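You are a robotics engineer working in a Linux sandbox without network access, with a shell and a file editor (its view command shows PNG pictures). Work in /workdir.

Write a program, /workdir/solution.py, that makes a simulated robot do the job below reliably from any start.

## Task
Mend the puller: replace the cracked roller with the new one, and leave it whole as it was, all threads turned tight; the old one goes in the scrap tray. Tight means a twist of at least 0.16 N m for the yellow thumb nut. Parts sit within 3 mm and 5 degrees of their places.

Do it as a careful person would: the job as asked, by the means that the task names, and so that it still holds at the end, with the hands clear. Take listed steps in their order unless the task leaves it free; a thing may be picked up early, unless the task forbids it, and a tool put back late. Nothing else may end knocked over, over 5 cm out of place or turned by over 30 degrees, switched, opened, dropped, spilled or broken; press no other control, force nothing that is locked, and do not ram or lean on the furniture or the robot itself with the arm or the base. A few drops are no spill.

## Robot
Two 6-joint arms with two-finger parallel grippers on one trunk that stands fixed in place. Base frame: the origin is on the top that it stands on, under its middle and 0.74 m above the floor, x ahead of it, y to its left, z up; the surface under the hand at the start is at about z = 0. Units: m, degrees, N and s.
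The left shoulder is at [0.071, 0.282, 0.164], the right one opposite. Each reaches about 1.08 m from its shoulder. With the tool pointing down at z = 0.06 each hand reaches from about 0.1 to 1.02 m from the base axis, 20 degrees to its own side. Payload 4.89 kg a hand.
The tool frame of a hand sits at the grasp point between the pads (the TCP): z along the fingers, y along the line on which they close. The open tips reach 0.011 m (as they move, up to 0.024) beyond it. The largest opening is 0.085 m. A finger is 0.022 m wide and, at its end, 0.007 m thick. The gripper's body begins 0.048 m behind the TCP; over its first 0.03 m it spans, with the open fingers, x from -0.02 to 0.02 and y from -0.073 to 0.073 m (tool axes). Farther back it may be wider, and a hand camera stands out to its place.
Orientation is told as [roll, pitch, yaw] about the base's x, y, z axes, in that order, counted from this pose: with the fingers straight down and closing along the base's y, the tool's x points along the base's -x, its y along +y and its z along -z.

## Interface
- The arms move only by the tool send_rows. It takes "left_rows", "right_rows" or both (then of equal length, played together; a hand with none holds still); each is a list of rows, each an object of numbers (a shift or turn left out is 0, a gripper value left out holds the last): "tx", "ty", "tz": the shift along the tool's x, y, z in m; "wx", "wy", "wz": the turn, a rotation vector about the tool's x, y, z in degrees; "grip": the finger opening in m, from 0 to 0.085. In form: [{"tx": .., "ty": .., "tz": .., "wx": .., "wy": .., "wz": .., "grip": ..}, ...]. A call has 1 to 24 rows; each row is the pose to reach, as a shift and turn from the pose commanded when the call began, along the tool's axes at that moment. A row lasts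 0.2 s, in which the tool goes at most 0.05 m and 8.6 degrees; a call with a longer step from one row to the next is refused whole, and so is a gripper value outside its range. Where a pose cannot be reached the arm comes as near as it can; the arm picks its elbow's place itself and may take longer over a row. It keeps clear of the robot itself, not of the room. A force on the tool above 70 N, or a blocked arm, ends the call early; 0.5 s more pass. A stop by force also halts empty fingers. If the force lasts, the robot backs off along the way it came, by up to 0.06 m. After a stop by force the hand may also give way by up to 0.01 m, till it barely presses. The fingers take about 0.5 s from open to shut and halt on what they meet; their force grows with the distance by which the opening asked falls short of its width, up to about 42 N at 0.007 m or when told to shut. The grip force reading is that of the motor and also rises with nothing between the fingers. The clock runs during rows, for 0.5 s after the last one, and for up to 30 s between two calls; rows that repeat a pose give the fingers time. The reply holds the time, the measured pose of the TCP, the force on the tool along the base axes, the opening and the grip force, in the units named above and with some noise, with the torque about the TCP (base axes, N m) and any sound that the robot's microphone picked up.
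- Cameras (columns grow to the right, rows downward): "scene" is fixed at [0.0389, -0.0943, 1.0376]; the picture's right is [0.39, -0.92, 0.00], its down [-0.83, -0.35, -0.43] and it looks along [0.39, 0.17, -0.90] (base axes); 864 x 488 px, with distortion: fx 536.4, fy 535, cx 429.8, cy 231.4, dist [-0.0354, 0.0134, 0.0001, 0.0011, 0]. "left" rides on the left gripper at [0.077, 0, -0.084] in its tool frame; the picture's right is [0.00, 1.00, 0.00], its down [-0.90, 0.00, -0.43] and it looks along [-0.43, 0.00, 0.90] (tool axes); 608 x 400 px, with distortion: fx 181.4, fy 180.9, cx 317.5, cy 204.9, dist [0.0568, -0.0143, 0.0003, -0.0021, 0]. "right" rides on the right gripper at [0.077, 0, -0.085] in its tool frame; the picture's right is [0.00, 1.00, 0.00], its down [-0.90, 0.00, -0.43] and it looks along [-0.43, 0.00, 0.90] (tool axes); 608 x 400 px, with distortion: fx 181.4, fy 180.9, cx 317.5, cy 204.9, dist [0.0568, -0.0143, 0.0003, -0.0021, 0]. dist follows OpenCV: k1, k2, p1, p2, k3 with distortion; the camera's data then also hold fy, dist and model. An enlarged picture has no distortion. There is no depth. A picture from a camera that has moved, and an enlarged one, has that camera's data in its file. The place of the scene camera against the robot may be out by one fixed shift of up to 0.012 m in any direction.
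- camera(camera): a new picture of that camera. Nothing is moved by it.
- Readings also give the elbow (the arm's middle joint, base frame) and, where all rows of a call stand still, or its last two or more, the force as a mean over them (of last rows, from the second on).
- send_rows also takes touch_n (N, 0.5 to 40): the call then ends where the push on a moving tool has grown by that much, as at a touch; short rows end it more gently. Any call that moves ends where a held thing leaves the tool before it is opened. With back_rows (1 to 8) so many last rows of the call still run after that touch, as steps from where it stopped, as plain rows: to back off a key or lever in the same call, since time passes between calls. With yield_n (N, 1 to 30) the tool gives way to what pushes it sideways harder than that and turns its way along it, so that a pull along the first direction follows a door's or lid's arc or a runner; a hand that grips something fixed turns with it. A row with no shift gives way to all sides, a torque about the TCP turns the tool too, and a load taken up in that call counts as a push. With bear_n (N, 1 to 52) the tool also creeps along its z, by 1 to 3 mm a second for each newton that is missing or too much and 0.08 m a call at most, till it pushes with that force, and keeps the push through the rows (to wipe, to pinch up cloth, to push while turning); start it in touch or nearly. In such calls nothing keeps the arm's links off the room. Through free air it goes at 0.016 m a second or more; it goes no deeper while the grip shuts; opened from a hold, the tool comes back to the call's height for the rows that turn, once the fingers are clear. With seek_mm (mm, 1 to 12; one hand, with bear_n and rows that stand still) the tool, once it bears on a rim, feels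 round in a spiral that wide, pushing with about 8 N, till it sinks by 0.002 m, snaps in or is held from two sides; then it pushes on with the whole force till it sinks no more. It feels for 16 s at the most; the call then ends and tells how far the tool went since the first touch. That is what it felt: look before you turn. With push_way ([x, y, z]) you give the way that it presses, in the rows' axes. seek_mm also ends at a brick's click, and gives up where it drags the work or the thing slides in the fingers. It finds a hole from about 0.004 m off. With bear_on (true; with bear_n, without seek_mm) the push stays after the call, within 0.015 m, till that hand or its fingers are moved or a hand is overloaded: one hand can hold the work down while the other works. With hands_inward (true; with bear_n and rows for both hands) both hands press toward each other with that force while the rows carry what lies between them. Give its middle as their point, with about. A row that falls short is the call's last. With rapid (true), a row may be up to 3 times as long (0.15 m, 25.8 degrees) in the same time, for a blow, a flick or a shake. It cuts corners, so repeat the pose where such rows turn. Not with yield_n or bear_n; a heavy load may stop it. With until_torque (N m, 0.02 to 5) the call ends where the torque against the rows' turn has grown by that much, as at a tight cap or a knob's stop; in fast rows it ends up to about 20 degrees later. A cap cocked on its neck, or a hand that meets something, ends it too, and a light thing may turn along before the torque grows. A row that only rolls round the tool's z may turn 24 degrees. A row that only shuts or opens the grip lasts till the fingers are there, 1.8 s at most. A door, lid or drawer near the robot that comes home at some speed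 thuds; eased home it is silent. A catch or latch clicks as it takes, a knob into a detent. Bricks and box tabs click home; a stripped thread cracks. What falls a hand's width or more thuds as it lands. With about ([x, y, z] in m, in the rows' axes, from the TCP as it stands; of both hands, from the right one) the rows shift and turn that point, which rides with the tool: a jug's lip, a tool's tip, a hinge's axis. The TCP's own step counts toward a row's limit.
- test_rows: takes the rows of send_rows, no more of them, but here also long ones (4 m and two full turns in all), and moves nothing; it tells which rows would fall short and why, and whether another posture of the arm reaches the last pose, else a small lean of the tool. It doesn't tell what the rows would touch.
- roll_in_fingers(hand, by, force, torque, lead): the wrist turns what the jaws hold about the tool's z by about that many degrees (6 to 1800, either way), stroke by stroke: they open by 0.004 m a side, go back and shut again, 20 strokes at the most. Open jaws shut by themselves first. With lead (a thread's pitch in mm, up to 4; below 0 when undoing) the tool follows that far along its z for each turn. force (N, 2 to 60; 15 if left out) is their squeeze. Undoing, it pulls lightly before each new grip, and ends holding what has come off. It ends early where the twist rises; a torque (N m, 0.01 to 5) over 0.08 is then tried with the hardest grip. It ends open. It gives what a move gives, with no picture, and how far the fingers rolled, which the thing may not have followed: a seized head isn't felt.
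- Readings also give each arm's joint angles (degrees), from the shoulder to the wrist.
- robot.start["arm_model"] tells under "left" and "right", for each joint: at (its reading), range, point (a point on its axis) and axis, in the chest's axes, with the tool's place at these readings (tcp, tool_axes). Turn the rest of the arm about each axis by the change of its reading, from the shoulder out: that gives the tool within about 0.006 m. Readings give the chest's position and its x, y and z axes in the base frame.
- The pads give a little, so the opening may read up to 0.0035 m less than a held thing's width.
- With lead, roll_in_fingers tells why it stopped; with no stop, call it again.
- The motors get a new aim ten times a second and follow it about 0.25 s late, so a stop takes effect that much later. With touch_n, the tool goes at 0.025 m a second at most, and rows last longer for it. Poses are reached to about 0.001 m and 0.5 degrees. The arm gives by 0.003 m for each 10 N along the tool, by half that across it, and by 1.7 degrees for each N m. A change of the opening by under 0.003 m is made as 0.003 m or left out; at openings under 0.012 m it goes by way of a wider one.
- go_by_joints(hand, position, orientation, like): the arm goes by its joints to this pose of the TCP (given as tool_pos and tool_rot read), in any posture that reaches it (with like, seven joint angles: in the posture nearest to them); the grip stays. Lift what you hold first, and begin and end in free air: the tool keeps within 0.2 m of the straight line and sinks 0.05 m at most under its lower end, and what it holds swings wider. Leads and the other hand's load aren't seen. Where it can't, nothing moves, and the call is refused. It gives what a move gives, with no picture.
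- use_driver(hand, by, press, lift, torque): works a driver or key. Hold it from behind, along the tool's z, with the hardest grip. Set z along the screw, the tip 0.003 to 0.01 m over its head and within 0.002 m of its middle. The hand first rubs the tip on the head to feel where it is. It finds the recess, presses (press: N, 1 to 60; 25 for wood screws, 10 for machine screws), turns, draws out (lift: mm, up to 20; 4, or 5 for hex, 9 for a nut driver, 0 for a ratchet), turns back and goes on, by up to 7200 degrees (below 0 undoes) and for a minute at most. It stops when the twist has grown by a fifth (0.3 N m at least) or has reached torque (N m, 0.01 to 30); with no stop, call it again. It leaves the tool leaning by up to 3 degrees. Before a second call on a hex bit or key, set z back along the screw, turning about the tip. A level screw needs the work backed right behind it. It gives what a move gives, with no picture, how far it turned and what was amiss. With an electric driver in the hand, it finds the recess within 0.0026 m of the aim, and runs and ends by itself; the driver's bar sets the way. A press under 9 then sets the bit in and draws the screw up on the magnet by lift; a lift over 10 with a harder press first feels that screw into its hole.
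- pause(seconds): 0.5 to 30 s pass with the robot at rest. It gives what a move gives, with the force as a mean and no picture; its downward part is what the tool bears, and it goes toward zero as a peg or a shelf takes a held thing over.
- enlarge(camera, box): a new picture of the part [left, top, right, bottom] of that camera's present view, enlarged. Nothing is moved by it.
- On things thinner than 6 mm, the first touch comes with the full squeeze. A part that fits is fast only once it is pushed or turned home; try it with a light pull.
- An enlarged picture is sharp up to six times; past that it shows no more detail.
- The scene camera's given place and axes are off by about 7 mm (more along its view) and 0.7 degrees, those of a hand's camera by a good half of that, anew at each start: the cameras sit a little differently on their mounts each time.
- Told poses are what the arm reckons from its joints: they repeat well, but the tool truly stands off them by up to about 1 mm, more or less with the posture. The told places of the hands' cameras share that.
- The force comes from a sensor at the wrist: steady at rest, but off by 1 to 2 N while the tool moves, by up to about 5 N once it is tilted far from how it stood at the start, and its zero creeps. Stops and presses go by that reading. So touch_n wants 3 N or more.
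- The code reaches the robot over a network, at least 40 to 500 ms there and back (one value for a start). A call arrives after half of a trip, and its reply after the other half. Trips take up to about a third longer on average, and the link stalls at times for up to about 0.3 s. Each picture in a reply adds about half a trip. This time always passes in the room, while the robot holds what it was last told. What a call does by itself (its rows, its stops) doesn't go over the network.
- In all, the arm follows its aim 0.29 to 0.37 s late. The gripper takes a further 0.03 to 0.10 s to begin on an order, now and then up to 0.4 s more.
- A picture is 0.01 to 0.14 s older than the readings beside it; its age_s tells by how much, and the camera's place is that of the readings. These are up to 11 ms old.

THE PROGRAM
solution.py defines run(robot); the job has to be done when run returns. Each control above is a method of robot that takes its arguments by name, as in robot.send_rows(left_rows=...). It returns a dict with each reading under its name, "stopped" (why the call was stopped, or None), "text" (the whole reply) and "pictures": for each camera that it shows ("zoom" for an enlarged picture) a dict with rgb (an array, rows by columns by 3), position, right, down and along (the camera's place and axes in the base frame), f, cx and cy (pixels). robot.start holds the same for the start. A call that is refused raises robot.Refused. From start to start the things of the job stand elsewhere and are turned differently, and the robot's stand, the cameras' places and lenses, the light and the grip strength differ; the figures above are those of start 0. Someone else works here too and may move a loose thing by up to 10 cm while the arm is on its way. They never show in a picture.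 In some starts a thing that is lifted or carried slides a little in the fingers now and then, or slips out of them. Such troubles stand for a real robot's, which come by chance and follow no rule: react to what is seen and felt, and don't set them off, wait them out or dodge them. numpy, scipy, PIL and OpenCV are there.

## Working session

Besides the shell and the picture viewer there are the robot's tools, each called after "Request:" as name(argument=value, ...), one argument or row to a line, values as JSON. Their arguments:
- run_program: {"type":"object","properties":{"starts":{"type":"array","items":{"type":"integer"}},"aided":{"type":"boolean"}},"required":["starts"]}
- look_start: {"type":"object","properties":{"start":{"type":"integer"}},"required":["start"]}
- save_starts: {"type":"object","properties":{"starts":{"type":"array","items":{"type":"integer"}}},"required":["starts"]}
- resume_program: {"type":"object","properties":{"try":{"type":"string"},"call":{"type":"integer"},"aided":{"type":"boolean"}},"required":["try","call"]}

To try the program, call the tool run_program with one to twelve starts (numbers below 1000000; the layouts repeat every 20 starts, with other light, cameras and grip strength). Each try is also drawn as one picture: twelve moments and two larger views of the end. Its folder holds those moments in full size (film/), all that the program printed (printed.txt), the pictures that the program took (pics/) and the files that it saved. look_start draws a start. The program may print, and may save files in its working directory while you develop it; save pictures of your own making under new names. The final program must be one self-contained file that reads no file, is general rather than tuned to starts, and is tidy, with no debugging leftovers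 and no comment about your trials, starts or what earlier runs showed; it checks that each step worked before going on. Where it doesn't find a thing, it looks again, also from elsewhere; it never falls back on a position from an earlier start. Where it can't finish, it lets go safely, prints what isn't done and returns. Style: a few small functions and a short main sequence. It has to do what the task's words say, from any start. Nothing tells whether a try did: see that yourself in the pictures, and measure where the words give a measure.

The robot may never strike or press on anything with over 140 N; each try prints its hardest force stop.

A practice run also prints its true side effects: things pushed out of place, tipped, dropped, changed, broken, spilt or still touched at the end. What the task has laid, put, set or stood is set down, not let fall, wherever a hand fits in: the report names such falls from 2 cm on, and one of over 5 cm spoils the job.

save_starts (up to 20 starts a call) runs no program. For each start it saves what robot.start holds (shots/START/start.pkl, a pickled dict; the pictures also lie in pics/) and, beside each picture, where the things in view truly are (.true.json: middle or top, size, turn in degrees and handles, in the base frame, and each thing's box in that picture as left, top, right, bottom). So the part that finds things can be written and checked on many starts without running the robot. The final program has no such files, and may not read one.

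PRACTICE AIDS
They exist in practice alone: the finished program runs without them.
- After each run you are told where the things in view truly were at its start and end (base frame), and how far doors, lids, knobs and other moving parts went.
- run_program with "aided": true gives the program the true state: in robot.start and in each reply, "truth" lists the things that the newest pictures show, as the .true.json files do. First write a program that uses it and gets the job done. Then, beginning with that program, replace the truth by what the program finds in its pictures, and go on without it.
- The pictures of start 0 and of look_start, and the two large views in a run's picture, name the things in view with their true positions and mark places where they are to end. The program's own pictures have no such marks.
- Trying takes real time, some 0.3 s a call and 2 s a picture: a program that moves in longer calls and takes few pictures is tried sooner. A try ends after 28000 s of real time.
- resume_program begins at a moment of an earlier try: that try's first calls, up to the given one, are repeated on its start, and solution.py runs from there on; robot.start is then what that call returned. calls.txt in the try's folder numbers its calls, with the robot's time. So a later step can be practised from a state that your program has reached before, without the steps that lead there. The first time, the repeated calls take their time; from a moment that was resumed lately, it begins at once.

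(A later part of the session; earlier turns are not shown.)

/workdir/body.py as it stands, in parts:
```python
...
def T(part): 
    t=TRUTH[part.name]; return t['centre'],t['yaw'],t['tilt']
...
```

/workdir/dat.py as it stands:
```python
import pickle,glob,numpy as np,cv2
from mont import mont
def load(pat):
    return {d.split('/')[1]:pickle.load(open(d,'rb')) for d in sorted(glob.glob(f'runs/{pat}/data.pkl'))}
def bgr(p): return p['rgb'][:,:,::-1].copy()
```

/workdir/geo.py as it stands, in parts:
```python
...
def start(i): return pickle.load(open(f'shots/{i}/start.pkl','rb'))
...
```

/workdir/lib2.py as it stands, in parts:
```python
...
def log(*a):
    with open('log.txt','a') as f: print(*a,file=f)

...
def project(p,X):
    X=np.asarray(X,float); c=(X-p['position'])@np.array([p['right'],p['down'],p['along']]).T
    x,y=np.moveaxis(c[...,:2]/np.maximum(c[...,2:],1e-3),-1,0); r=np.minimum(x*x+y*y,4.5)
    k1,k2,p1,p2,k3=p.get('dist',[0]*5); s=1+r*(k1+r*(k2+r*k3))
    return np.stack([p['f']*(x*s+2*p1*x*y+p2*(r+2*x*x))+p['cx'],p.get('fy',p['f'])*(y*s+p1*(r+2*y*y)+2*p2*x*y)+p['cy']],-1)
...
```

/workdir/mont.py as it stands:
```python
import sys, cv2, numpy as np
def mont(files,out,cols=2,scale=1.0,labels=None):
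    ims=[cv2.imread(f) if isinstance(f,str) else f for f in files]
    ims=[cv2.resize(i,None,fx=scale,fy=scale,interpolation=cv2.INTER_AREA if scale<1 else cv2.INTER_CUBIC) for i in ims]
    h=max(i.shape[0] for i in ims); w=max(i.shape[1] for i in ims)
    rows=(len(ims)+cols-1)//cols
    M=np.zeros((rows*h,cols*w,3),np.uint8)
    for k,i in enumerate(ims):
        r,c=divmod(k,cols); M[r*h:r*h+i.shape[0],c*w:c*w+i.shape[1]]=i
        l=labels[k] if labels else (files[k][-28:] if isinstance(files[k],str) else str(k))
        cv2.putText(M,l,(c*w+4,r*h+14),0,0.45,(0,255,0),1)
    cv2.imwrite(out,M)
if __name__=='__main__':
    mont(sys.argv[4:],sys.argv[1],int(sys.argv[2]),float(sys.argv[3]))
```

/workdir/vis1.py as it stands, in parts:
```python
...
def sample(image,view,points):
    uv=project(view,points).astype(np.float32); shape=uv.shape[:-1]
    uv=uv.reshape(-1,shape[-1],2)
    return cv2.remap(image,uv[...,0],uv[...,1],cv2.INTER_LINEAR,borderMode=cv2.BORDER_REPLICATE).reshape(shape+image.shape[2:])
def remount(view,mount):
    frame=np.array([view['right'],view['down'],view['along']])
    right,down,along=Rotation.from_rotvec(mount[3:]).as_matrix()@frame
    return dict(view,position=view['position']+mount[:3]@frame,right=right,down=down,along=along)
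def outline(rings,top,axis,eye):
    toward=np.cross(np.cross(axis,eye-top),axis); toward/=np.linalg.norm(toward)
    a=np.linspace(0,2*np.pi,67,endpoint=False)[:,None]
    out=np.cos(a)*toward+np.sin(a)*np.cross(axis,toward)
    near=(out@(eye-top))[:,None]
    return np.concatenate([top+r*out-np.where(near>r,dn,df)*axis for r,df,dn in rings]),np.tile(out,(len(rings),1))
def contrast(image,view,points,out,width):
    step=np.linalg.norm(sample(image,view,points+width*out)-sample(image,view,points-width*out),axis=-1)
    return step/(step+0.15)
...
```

```bash
cd /workdir && cat > t3.py <<'EOF'
from dat import *; from vis1 import *
D=load('04[1234]_*')
def tint(v):
    l=np.log(cv2.GaussianBlur(v['rgb'].astype(np.float32),(0,0),0.7)+8); t=l[...,:2]-l[...,1:]
    return t-np.median(t.reshape(-1,2),0)
R={}
for k in D:
    for d in D[k]:
        if d['tag'] not in ('survey','tray','oldhex','bare'): continue
        v=d['full']; t=tint(v).astype(np.float32); T=d['truth']
        def ring(name,r,dz,key):
            if name not in T: return
            c=np.array(T[name]['centre'])+[0,0,dz]; a=np.arange(24)/24*2*np.pi
            P=c+r*np.c_[np.cos(a),np.sin(a),0*a]; uv=project(v,P)
            if uv.min()<0 or uv[:,0].max()>607 or uv[:,1].max()>250: return
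            s=np.median(sample(t,v,P[None])[0],0); R.setdefault(key,[]).append([np.degrees(np.arctan2(s[1],s[0]))%360,np.hypot(*s)])
        if d['tag']=='survey':
            ring('yellow thumb nut',0.008,0.008,'nut'); ring('guide flange',0.022,-0.004,'flange'); ring('new roller',0.019,0.02,'new'); ring('scrap tray',0.03,-0.011,'tray')
        if d['tag']=='tray': ring('scrap tray',0.03,-0.011,'trayR')
        if d['tag']=='oldhex': ring('cracked roller',0.019,0.02,'old'); ring('new roller',0.019,0.02,'new2'); ring('guide flange',0.02,-0.004,'flange2'); ring('yellow thumb nut',0.008,0.008,'nut2')
for k,v in R.items():
    v=np.array(v); v[:,0]=(v[:,0]+60)%360-60; print(k,len(v),'hue',np.percentile(v[:,0],[0,5,50,95,100]).round(),'mag',np.percentile(v[:,1],[0,5,50,95,100]).round(2))
ims=[]
for k in ['041_start10','042_start109','042_start103','042_start117','044_start204','044_start213']:
    v=D[k][1]['full']; t=tint(v); h=np.degrees(np.arctan2(t[...,1],t[...,0]))%360; m=np.hypot(t[...,0],t[...,1])
    ims+= [bgr(v),cv2.cvtColor(np.dstack([h/2,0*h+255,np.clip(m*255,0,255)]).astype(np.uint8),cv2.COLOR_HSV2BGR)]
mont(ims,'v/a.png',4,0.7)
EOF
python3 t3.py
```

```text
nut 58 hue [73. 76. 81. 87. 89.] mag [0.49 0.53 0.87 1.16 1.31]
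flange 58 hue [235. 236. 240. 249. 252.] mag [0.1  0.29 0.46 0.61 0.64]
new 56 hue [15. 21. 33. 41. 46.] mag [0.12 0.31 0.69 0.89 0.99]
tray 46 hue [-4. -1.  2.  3.  5.] mag [0.33 0.41 0.63 0.8  0.85]
old 28 hue [17. 21. 32. 36. 36.] mag [0.12 0.15 0.26 0.36 0.41]
trayR 14 hue [1. 1. 2. 3. 3.] mag [0.66 0.67 0.76 0.9  1.03]
flange2 21 hue [228. 235. 238. 241. 242.] mag [0.36 0.45 0.55 0.62 0.75]
nut2 24 hue [ 77.  78.  80.  94. 100.] mag [0.21 0.33 0.91 1.15 1.17]
new2 16 hue [26. 27. 38. 45. 46.] mag [0.45 0.48 0.79 0.96 1.  ]
```

View /workdir/v/a.png

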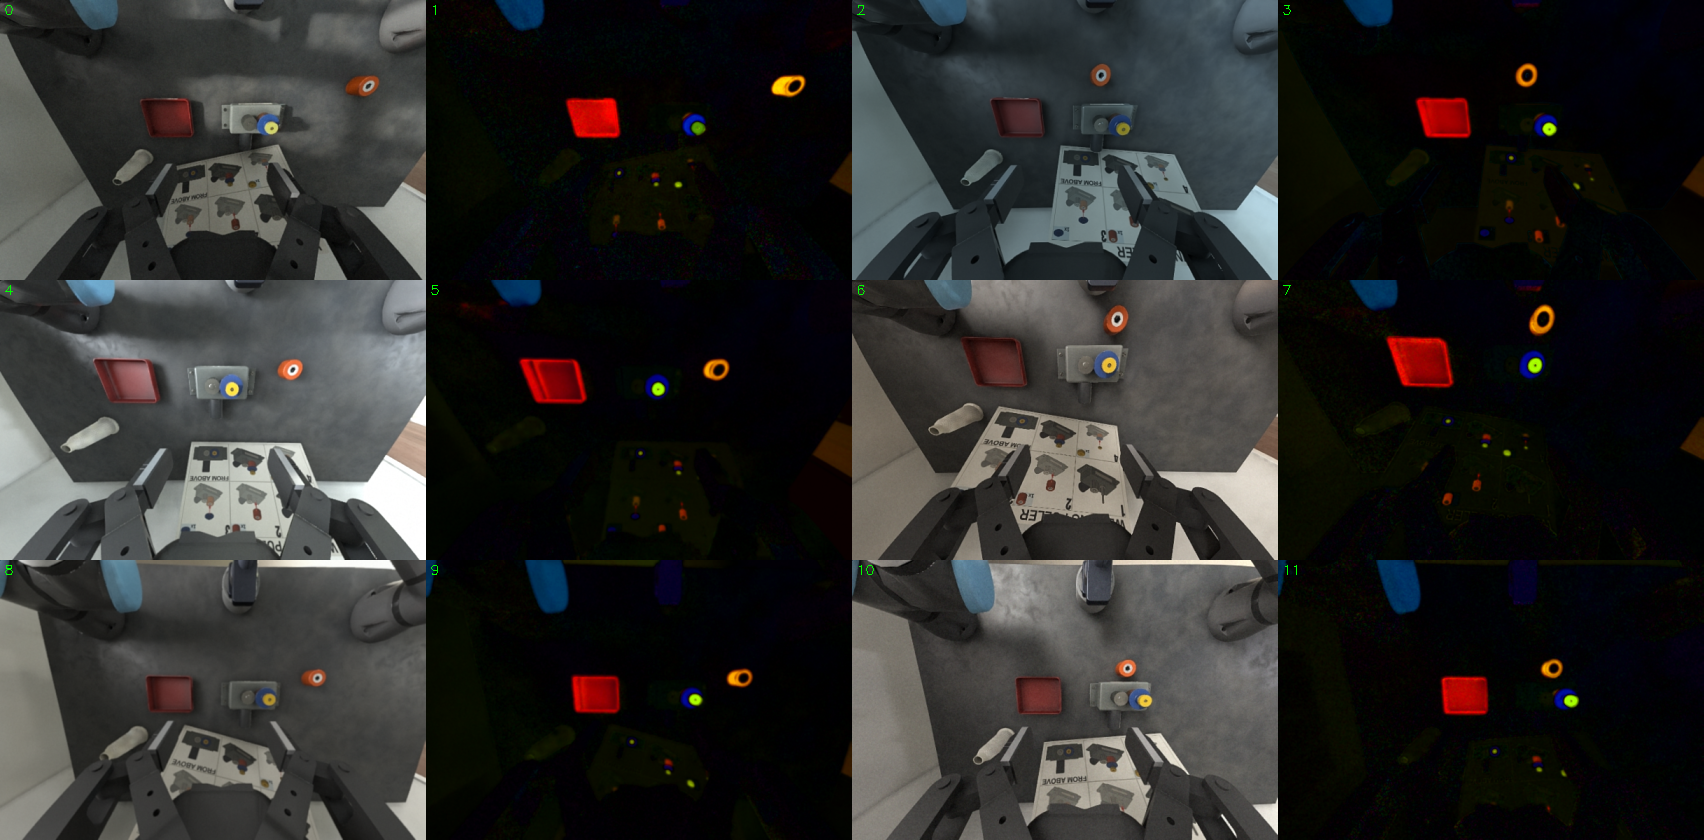

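```bash
cd /workdir && grep -l MOVED runs/044*/log.txt; python3 - <<'EOF'
import re,glob,numpy as np
for f in sorted(glob.glob('runs/044*/log.txt')):
    prev=None
    for l in open(f):
        m=re.match(r'held (\w+) (.*?) \(\[.*\], (\S+), (\d+)\) rel \[(.*)\]',l)
        if not m: continue
        r=np.array(m[5].split(),float)
        if prev and prev[0]==m[2] and m[1]!='gripped' and (np.abs(r-prev[1]).max()>1.6 or int(m[4])>1): print(f[5:18],l.strip()[:130],'prev',prev[1])
        prev=(m[2],r)
EOF
cat > t4.py <<'EOF'
from dat import *; from vis1 import *
D=load('044_*')
ROL=[(0.0135,0,0),(0.025,0.0015,0.0385)]
def hexangle(view,top,aps):
    image=np.log(cv2.GaussianBlur(view['rgb'].astype(np.float32),(0,0),1.0)+20)
    turns=np.arange(0,60,0.5); a=np.radians(turns[:,None,None]+np.arange(0,360,60)[:,None]+0*np.arange(7)).reshape(len(turns),-1)
    out=np.stack([np.cos(a),np.sin(a),0*a],-1); along=np.cross(UP,out)*np.tile(np.linspace(-0.003,0.003,7),6)[:,None]
    sc=np.array([contrast(image,view,top+out*ap+along-[0,0,d],out,0.0003).mean(1) for ap,d in aps])
    return turns,sc
res=[];best=[]
for k in D:
    for d in D[k]:
        if d['zoom'] is None or not any(t in d['tag'] for t in ('hover new','roller hex','oldhex')): continue
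        t,a,s=fit(d['zoom'],ROL,np.array(d['X']),0.012,0.009)
        tr=d['truth']['cracked roller' if d['tag']=='oldhex' else 'new roller']['yaw']
        aps=[(ap,0) for ap in np.arange(0.005,0.0085,0.0002)]
        turns,sc=hexangle(d['zoom'],t,aps); best.append(sc.max(1))
        turns,sc=hexangle(d['zoom'],t,[(0.0072,0),(0.0064,0.0008)])
        res.append((d['tag'],(turns[ndimage.gaussian_filter1d(sc.sum(0),3,mode='wrap').argmax()]-tr+30)%60-30))
print(np.c_[np.arange(0.005,0.0085,0.0002)*1000,np.mean(best,0)].T)
for t in ('hover new roller','held new roller hex','oldhex'): print(t,[float(r[1]) for r in res if r[0]==t])
D=load('04[12]_*'); M=pickle.load(open('v/M.pkl','rb'))
for k in D:
    S,m=M[k]; a=np.radians(np.arange(0,360,3)); C=np.c_[S+0.046*np.c_[np.cos(a),np.sin(a)],0*a+0.087]; sc=0
    for d in D[k][2:9]:
        v=remount(d['full'],m); image=np.log(cv2.GaussianBlur(v['rgb'].astype(np.float32),(0,0),0.6)+20)
        p,o=outline([(0.0205,0,0)],np.zeros(3),UP,np.ones(3))
        sc=sc+contrast(image,v,C[:,None]+p,o,0.0012).mean(1)/7
    i=sc.argmax(); print(k[4:],np.degrees(a[i]).round(),sc[i].round(2),np.sort(sc[np.abs((np.arange(120)-i+60)%120-60)>6])[-1].round(2),end=' | ')
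EOF
python3 t4.py
```

```text
044_start11/l held lifted yellow thumb nut ([0.2, -0.026, 0.172], 4.0, 2) rel [ 0.1  0.4 -0.3] op 0.03 36.1 prev [-0.   0.6 -0.9]
044_start11/l held hex new roller ([0.199, -0.026, 0.172], -119.0, 0) rel [-0.9 -0.7 -0.3] op 0.05 36.0 prev [ 0.8 -0.1  0.2]
044_start202/ held lifted yellow thumb nut ([0.3, 0.024, 0.172], 20.0, 2) rel [-0.8 -0.3 -0.4] op 0.03 33.5 prev [-0.7 -0.1  0. ]
044_start204/ held lifted yellow thumb nut ([0.3, 0.074, 0.172], 20.0, 2) rel [-0.2 -0.2 -0.9] op 0.03 39.1 prev [ 0.  -0.3 -0.9]
044_start204/ held carried yellow thumb nut ([0.18, 0.073, 0.172], -135.0, 2) rel [-0.3 -0.2 -1.4] op 0.03 39.4 prev [-0.2 -0.2 -0.9]
044_start204/ held lowered yellow thumb nut ([0.181, 0.074, 0.021], -135.0, 2) rel [-0.4  0.7 -1.7] op 0.03 39.4 prev [-0.3 -0.2 -1.4]
044_start205/ held lifted yellow thumb nut ([0.25, 0.074, 0.172], 21.0, 2) rel [ 0.6  0.1 -0.9] op 0.03 41.3 prev [ 0.3  0.4 -1.1]
044_start205/ held down yellow thumb nut ([0.229, 0.214, 0.011], -120.0, 0) rel [ 0.6 -0.4 -6.3] op 0.0288 17.1 prev [ 0.4  0.  -2.6]
044_start207/ held lifted yellow thumb nut ([0.25, 0.074, 0.171], 22.0, 2) rel [-0.1  0.4  0.4] op 0.0299 43.8 prev [-0.1  0.5  0.2]
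044_start208/ held lifted yellow thumb nut ([0.3, 0.124, 0.171], 33.0, 3) rel [ 0.7  0.2 -0.2] op 0.0299 34.8 prev [0.3 0.1 0.5]
044_start208/ held carried yellow thumb nut ([0.18, 0.123, 0.171], -133.0, 2) rel [-0.7 -0.4 -0.1] op 0.0299 35.3 prev [ 0.7  0.2 -0.2]
044_start208/ held lowered yellow thumb nut ([0.181, 0.123, 0.02], -133.0, 2) rel [-1.1  0.1  0.3] op 0.0299 35.2 prev [-0.7 -0.4 -0.1]
044_start209/ held lifted yellow thumb nut ([0.3, 0.074, 0.173], 21.0, 2) rel [ 0.1  0.5 -1.1] op 0.0299 34.2 prev [ 0.1  0.3 -1.5]
044_start209/ held lowered yellow thumb nut ([0.179, 0.114, 0.022], -134.0, 2) rel [ 0.6 -0.8 -1.6] op 0.0299 34.6 prev [ 0.4  0.  -0.7]
044_start212/ held lifted yellow thumb nut ([0.25, 0.124, 0.171], 32.0, 2) rel [-0.   0.4  0.1] op 0.03 38.2 prev [0.1 0.9 0.5]
[[5.    5.2   5.4   5.6   5.8   6.    6.2   6.4   6.6   6.8   7.    7.2   7.4   7.6   7.8   8.    8.2   8.4  ]
 [0.477 0.502 0.537 0.569 0.596 0.632 0.682 0.687 0.674 0.683 0.693 0.689 0.643 0.527 0.411 0.341 0.275 0.211]]
hover new roller [1.0, 1.0, 0.5, -0.5, 0.0, 0.0, 0.0, 0.0, 0.5, 0.0, 0.0]
held new roller hex [-0.5, -0.5, 0.5, -0.5, 0.0, 0.0, 0.5, 0.5, 0.0]
oldhex [-1.5, 0.0, -1.5, -0.5, 0.5, 1.0, -1.0, -0.5, -4.0, -0.5, 0.0, 0.5, 1.0, 2.5, -2.0, 1.0, -2.5, -2.5, -1.5, 0.0, -2.0, -2.5, 0.5, 0.0]
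start10 270.0 0.6 0.4 | start11 270.0 0.55 0.35 | start18 270.0 0.57 0.41 | start101 270.0 0.53 0.36 | start102 270.0 0.59 0.37 | start103 270.0 0.5 0.34 | start104 270.0 0.54 0.36 | start105 270.0 0.53 0.38 | start107 270.0 0.53 0.4 | start108 270.0 0.53 0.36 | start109 270.0 0.56 0.35 | start112 270.0 0.57 0.39 | start113 270.0 0.53 0.41 | start114 270.0 0.54 0.39 | start117 270.0 0.55 0.4 | 
```

```bash
cd /workdir && grep -n "nut\|down left" runs/044_start205/log.txt | head -9 | cut -c1-330; grep "^held" runs/044_start205/log.txt | cut -c1-120 | sed -n 6,28p;  python3 -c "
from dat import *
D=load('044_start205')
d=[d for d in list(D.values())[0] if 'held yellow' in d['tag'] or 'left yellow' in d['tag']][:6]
mont([bgr(x['zoom']) for x in d],'v/a.png',3,0.8,[x['tag'] for x in d])"
```

```text
9:held off yellow thumb nut ([0.25, 0.074, 0.127], 21.0, 2) rel [ 0.3  0.4 -1.1] op 0.03 41.5
10:held lifted yellow thumb nut ([0.25, 0.074, 0.172], 21.0, 2) rel [ 0.6  0.1 -0.9] op 0.03 41.3
11:held carried yellow thumb nut ([0.229, 0.214, 0.172], -123.0, 1) rel [ 0.2 -0.4 -1. ] op 0.0293 42.1
12:held lowered yellow thumb nut ([0.229, 0.214, 0.023], -121.0, 1) rel [ 0.4  0.  -2.6] op 0.0288 42.0
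13:down left t 230.0 pos [0.2297, 0.2138, 0.0237] [0.0, 0.0, -44.8] F [-0.2, -0.2, -0.3] T [-0.01, -0.03, 0.01] op 0.0288 17.1 J [20.4, -15.1, 0.0, 157.0, 141.9, 90.0, -24.4] stop None
14:held down yellow thumb nut ([0.229, 0.214, 0.011], -120.0, 0) rel [ 0.6 -0.4 -6.3] op 0.0288 17.1
24:down left t 252.7 pos [0.3499, 0.1942, 0.0296] [0.0, 0.0, -44.8] F [-0.1, 0.2, 0.0] T [-0.08, -0.06, 0.0] op 0.0255 41.1 J [16.5, 1.6, 0.0, 142.4, 144.0, 90.0, -28.3] stop stopped in row 4 (left hand): the force on the tool changed by as much as was asked; the commanded pose now lies on the row's line, as far along as the too
48:down left t 342.5 pos [0.25, 0.0734, 0.0886] [0.1, -0.1, -75.3] F [-2.5, 0.9, 11.3] T [0.18, -0.13, 0.0] op 0.0485 41.4 J [41.5, -3.3, 0.0, 134.4, 131.3, 90.0, -33.8] stop None
59:down left t 369.3 pos [0.2496, 0.0733, 0.1198] [-0.1, 0.1, -89.9] F [-2.0, 2.9, 11.0] T [0.02, 0.01, 0.0] op 0.0255 41.9 J [41.5, -6.6, 0.0, 131.5, 124.6, 90.0, -48.4] stop None
held gripped guide flange ([0.25, 0.074, 0.098], -90.0, 0) rel [0.3 0.3 0.3] op 0.0255 41.5
held lifted guide flange ([0.25, 0.074, 0.168], -90.0, 0) rel [-0.5  0.4  0.6] op 0.0255 42.2
held carried guide flange ([0.35, 0.195, 0.169], -90.0, 0) rel [-0.1  0.6 -0.3] op 0.0255 41.1
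held lowered guide flange ([0.349, 0.194, 0.02], -90.0, 0) rel [ 0.1 -0.6  0.8] op 0.0255 41.9
held down guide flange ([0.35, 0.194, 0.008], -90.0, 0) rel [-0.2 -0.1  0.1] op 0.0255 41.1
held gripped cracked roller ([0.25, 0.074, 0.07], -90.0, 0) rel [ 0.6 -0.2  0.1] op 0.05 41.8
held lifted cracked roller ([0.251, 0.074, 0.172], -90.0, 0) rel [ 0.3 -0.9 -0.4] op 0.05 41.1
held carried cracked roller ([0.25, -0.22, 0.17], -115.0, 0) rel [ 0.5 -0.5  1.2] op 0.0495 40.9
held lowered cracked roller ([0.25, -0.221, 0.034], -115.0, 0) rel [ 0.9 -0.6  2. ] op 0.0495 40.6
held down cracked roller ([0.25, -0.22, 0.024], -115.0, 0) rel [ 0.2 -0.3  1.4] op 0.0495 40.5
held gripped new roller ([0.137, 0.084, 0.02], -60.0, 0) rel [0.7 0.3 0.7] op 0.0485 41.7
held lifted new roller ([0.137, 0.084, 0.172], -60.0, 0) rel [0.1 0.1 1.1] op 0.0485 42.0
held hex new roller ([0.249, 0.074, 0.172], -105.0, 0) rel [ 0.6 -0.5  0.7] op 0.0485 41.5
held carried new roller ([0.249, 0.074, 0.172], -90.0, 0) rel [ 0.3 -0.3  1. ] op 0.0485 41.2
held lowered new roller ([0.249, 0.074, 0.145], -90.0, 0) rel [ 0.7 -0.4  0.3] op 0.0485 41.5
held down new roller ([0.25, 0.074, 0.07], -90.0, 0) rel [0.6 0.2 0.6] op 0.0485 41.4
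held gripped guide flange ([0.349, 0.194, 0.008], -90.0, 0) rel [0.4 0.  0.5] op 0.0255 41.7
held lifted guide flange ([0.349, 0.194, 0.169], -90.0, 0) rel [0.2 0.3 0.4] op 0.0255 42.4
held carried guide flange ([0.249, 0.073, 0.168], -150.0, 0) rel [-0.   0.3  0.8] op 0.0255 42.4
held lowered guide flange ([0.249, 0.073, 0.135], -150.0, 0) rel [ 0.  -0.3  0.1] op 0.0255 41.6
held down guide flange ([0.25, 0.073, 0.098], -150.0, 0) rel [-0.3  0.4  0.3] op 0.0255 41.9
held gripped yellow thumb nut ([0.228, 0.214, 0.008], -120.0, 0) rel [1.2 0.1 0.4] op 0.03 42.0
held lifted yellow thumb nut ([0.228, 0.214, 0.171], -120.0, 0) rel [ 1.2 -0.5  0.5] op 0.03 41.9
```

View /workdir/v/a.png

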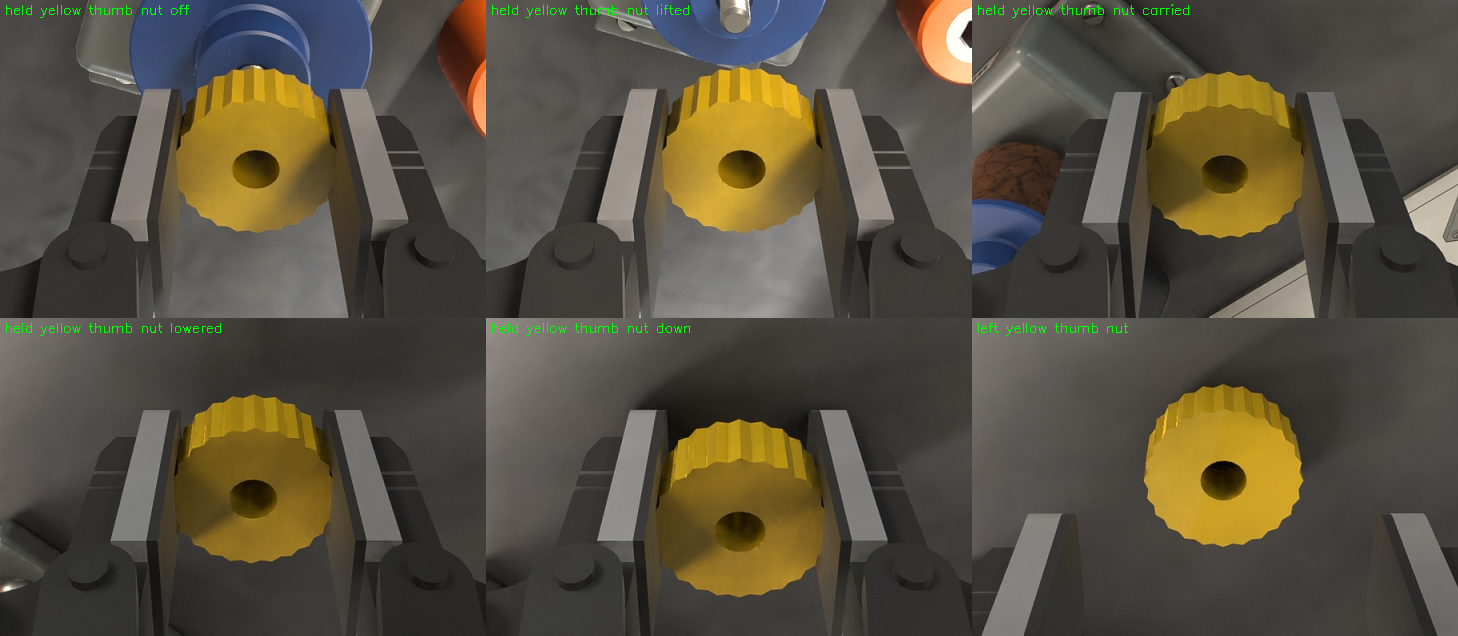

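```bash
cd /workdir && grep -H "detour\|tray pose\|chose new" runs/044*/log.txt | cut -c10-220 | grep -v "0.042  0.     0.    60"; python3 -c "
from geo import *
s=start(0); print(s['arm_model']['left'] if isinstance(s['arm_model'],dict) else s['arm_model']); print(s.keys())" | cut -c1-1500; python3 - <<'EOF'
import cv2
im=cv2.imread('/workdir/runs/044_start217/film.png'); print(im.shape)
EOF
ls runs/044_start217/film
```

```text
start11/log.txt:tray pose [ 0.2021 -0.3164  0.0435  0.     15.     60.    ]
start11/log.txt:chose new roller [  0.0521   0.2064   0.0395   0.      15.     -60.    ] room 0.004406500217692195 rank 19
start11/log.txt:chose new roller [  0.079  -0.106   0.038   0.      0.    -15.   ] room 0.035 rank 0
start201/log.txt:chose new roller [   0.373    0.108    0.038    0.       0.    -135.   ] room 0.0188270361190118 rank 0
start202/log.txt:chose new roller [ 0.18   0.127  0.038  0.     0.    30.   ] room 0.017503342427109495 rank 0
start203/log.txt:tray pose [ 0.2521 -0.3164  0.0435  0.     15.     60.    ]
start203/log.txt:chose new roller [   0.215    0.143    0.038    0.       0.    -120.   ] room 0.03472721451233559 rank 0
start205/log.txt:chose new roller [  0.138   0.084   0.038   0.      0.    -45.   ] room 0.024870704751640795 rank 0
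start207/log.txt:chose new roller [  0.333   0.173   0.038   0.      0.    -45.   ] room 0.007226844299190804 rank 0
start208/log.txt:chose new roller [   0.387    0.253    0.038    0.       0.    -120.   ] room 0.015509137939833963 rank 0
start212/log.txt:chose new roller [   0.356    0.154    0.038    0.       0.    -135.   ] room 0.018654584252030666 rank 0
start213/log.txt:chose new roller [ 0.214  0.107  0.038  0.     0.    30.   ] room 0.009702340202127898 rank 0
start217/log.txt:tray pose [ 0.2021 -0.2664  0.0435  0.     15.     60.    ]
start217/log.txt:chose new roller [  0.104   0.051   0.038   0.      0.    -15.   ] room 0.017416680907270526 rank 0
{'at': [-4.67, 12.06, 0.01, 80.87, 92.95, 89.99, -4.62], 'range': [[-170.0, 170.0], [-95.0, 112.0], [0.0, 0.0], [2.0, 164.0], [-66.0, 273.0], [-170.0, 170.0], [-175.0, 175.0]], 'point': [[0.06, 0.42, 0.0], [0.0712, 0.2825, 0.0], [0.0712, 0.2825, 0.0], [0.1491, 0.4202, 0.4157], [0.5393, 0.4521, 0.3956], [0.5496, 0.3255, 0.3956], [0.6493, 0.3336, 0.2957]], 'axis': [[0.0, 0.0, -1.0], [-0.0813, 0.9967, 0.0], [0.0, 0.0, 0.0], [-0.0813, 0.9967, 0.0], [0.0813, -0.9967, 0.0], [0.9967, 0.0813, 0.0004], [-0.0004, 0.0002, 1.0]], 'slides': [False, False, False, False, False, False, False], 'tcp': [0.6494, 0.3336, 0.1536], 'tool_axes': [[-1.0, -0.0008, -0.0004], [-0.0008, 1.0, -0.0002], [0.0004, -0.0002, -1.0]]}
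dict_keys(['stopped', 'text', 'time', 'left_tool_pos', 'left_tool_rot', 'left_force', 'left_torque', 'left_opening', 'left_gripper_force', 'left_joint angles', 'left_elbow', 'right_tool_pos', 'right_tool_rot', 'right_force', 'right_torque', 'right_opening', 'right_gripper_force', 'right_joint angles', 'right_elbow', 'chest position', 'chest axes', 'pictures', 'arm_model'])
(1000, 1280, 3)
00_0s.png
01_10s.png
02_159s.png
03_216s.png
04_240s.png
05_270s.png
06_285s.png
07_318s.png
08_355s.png
09_453s.png
10_552s.png
11_611s.png
```

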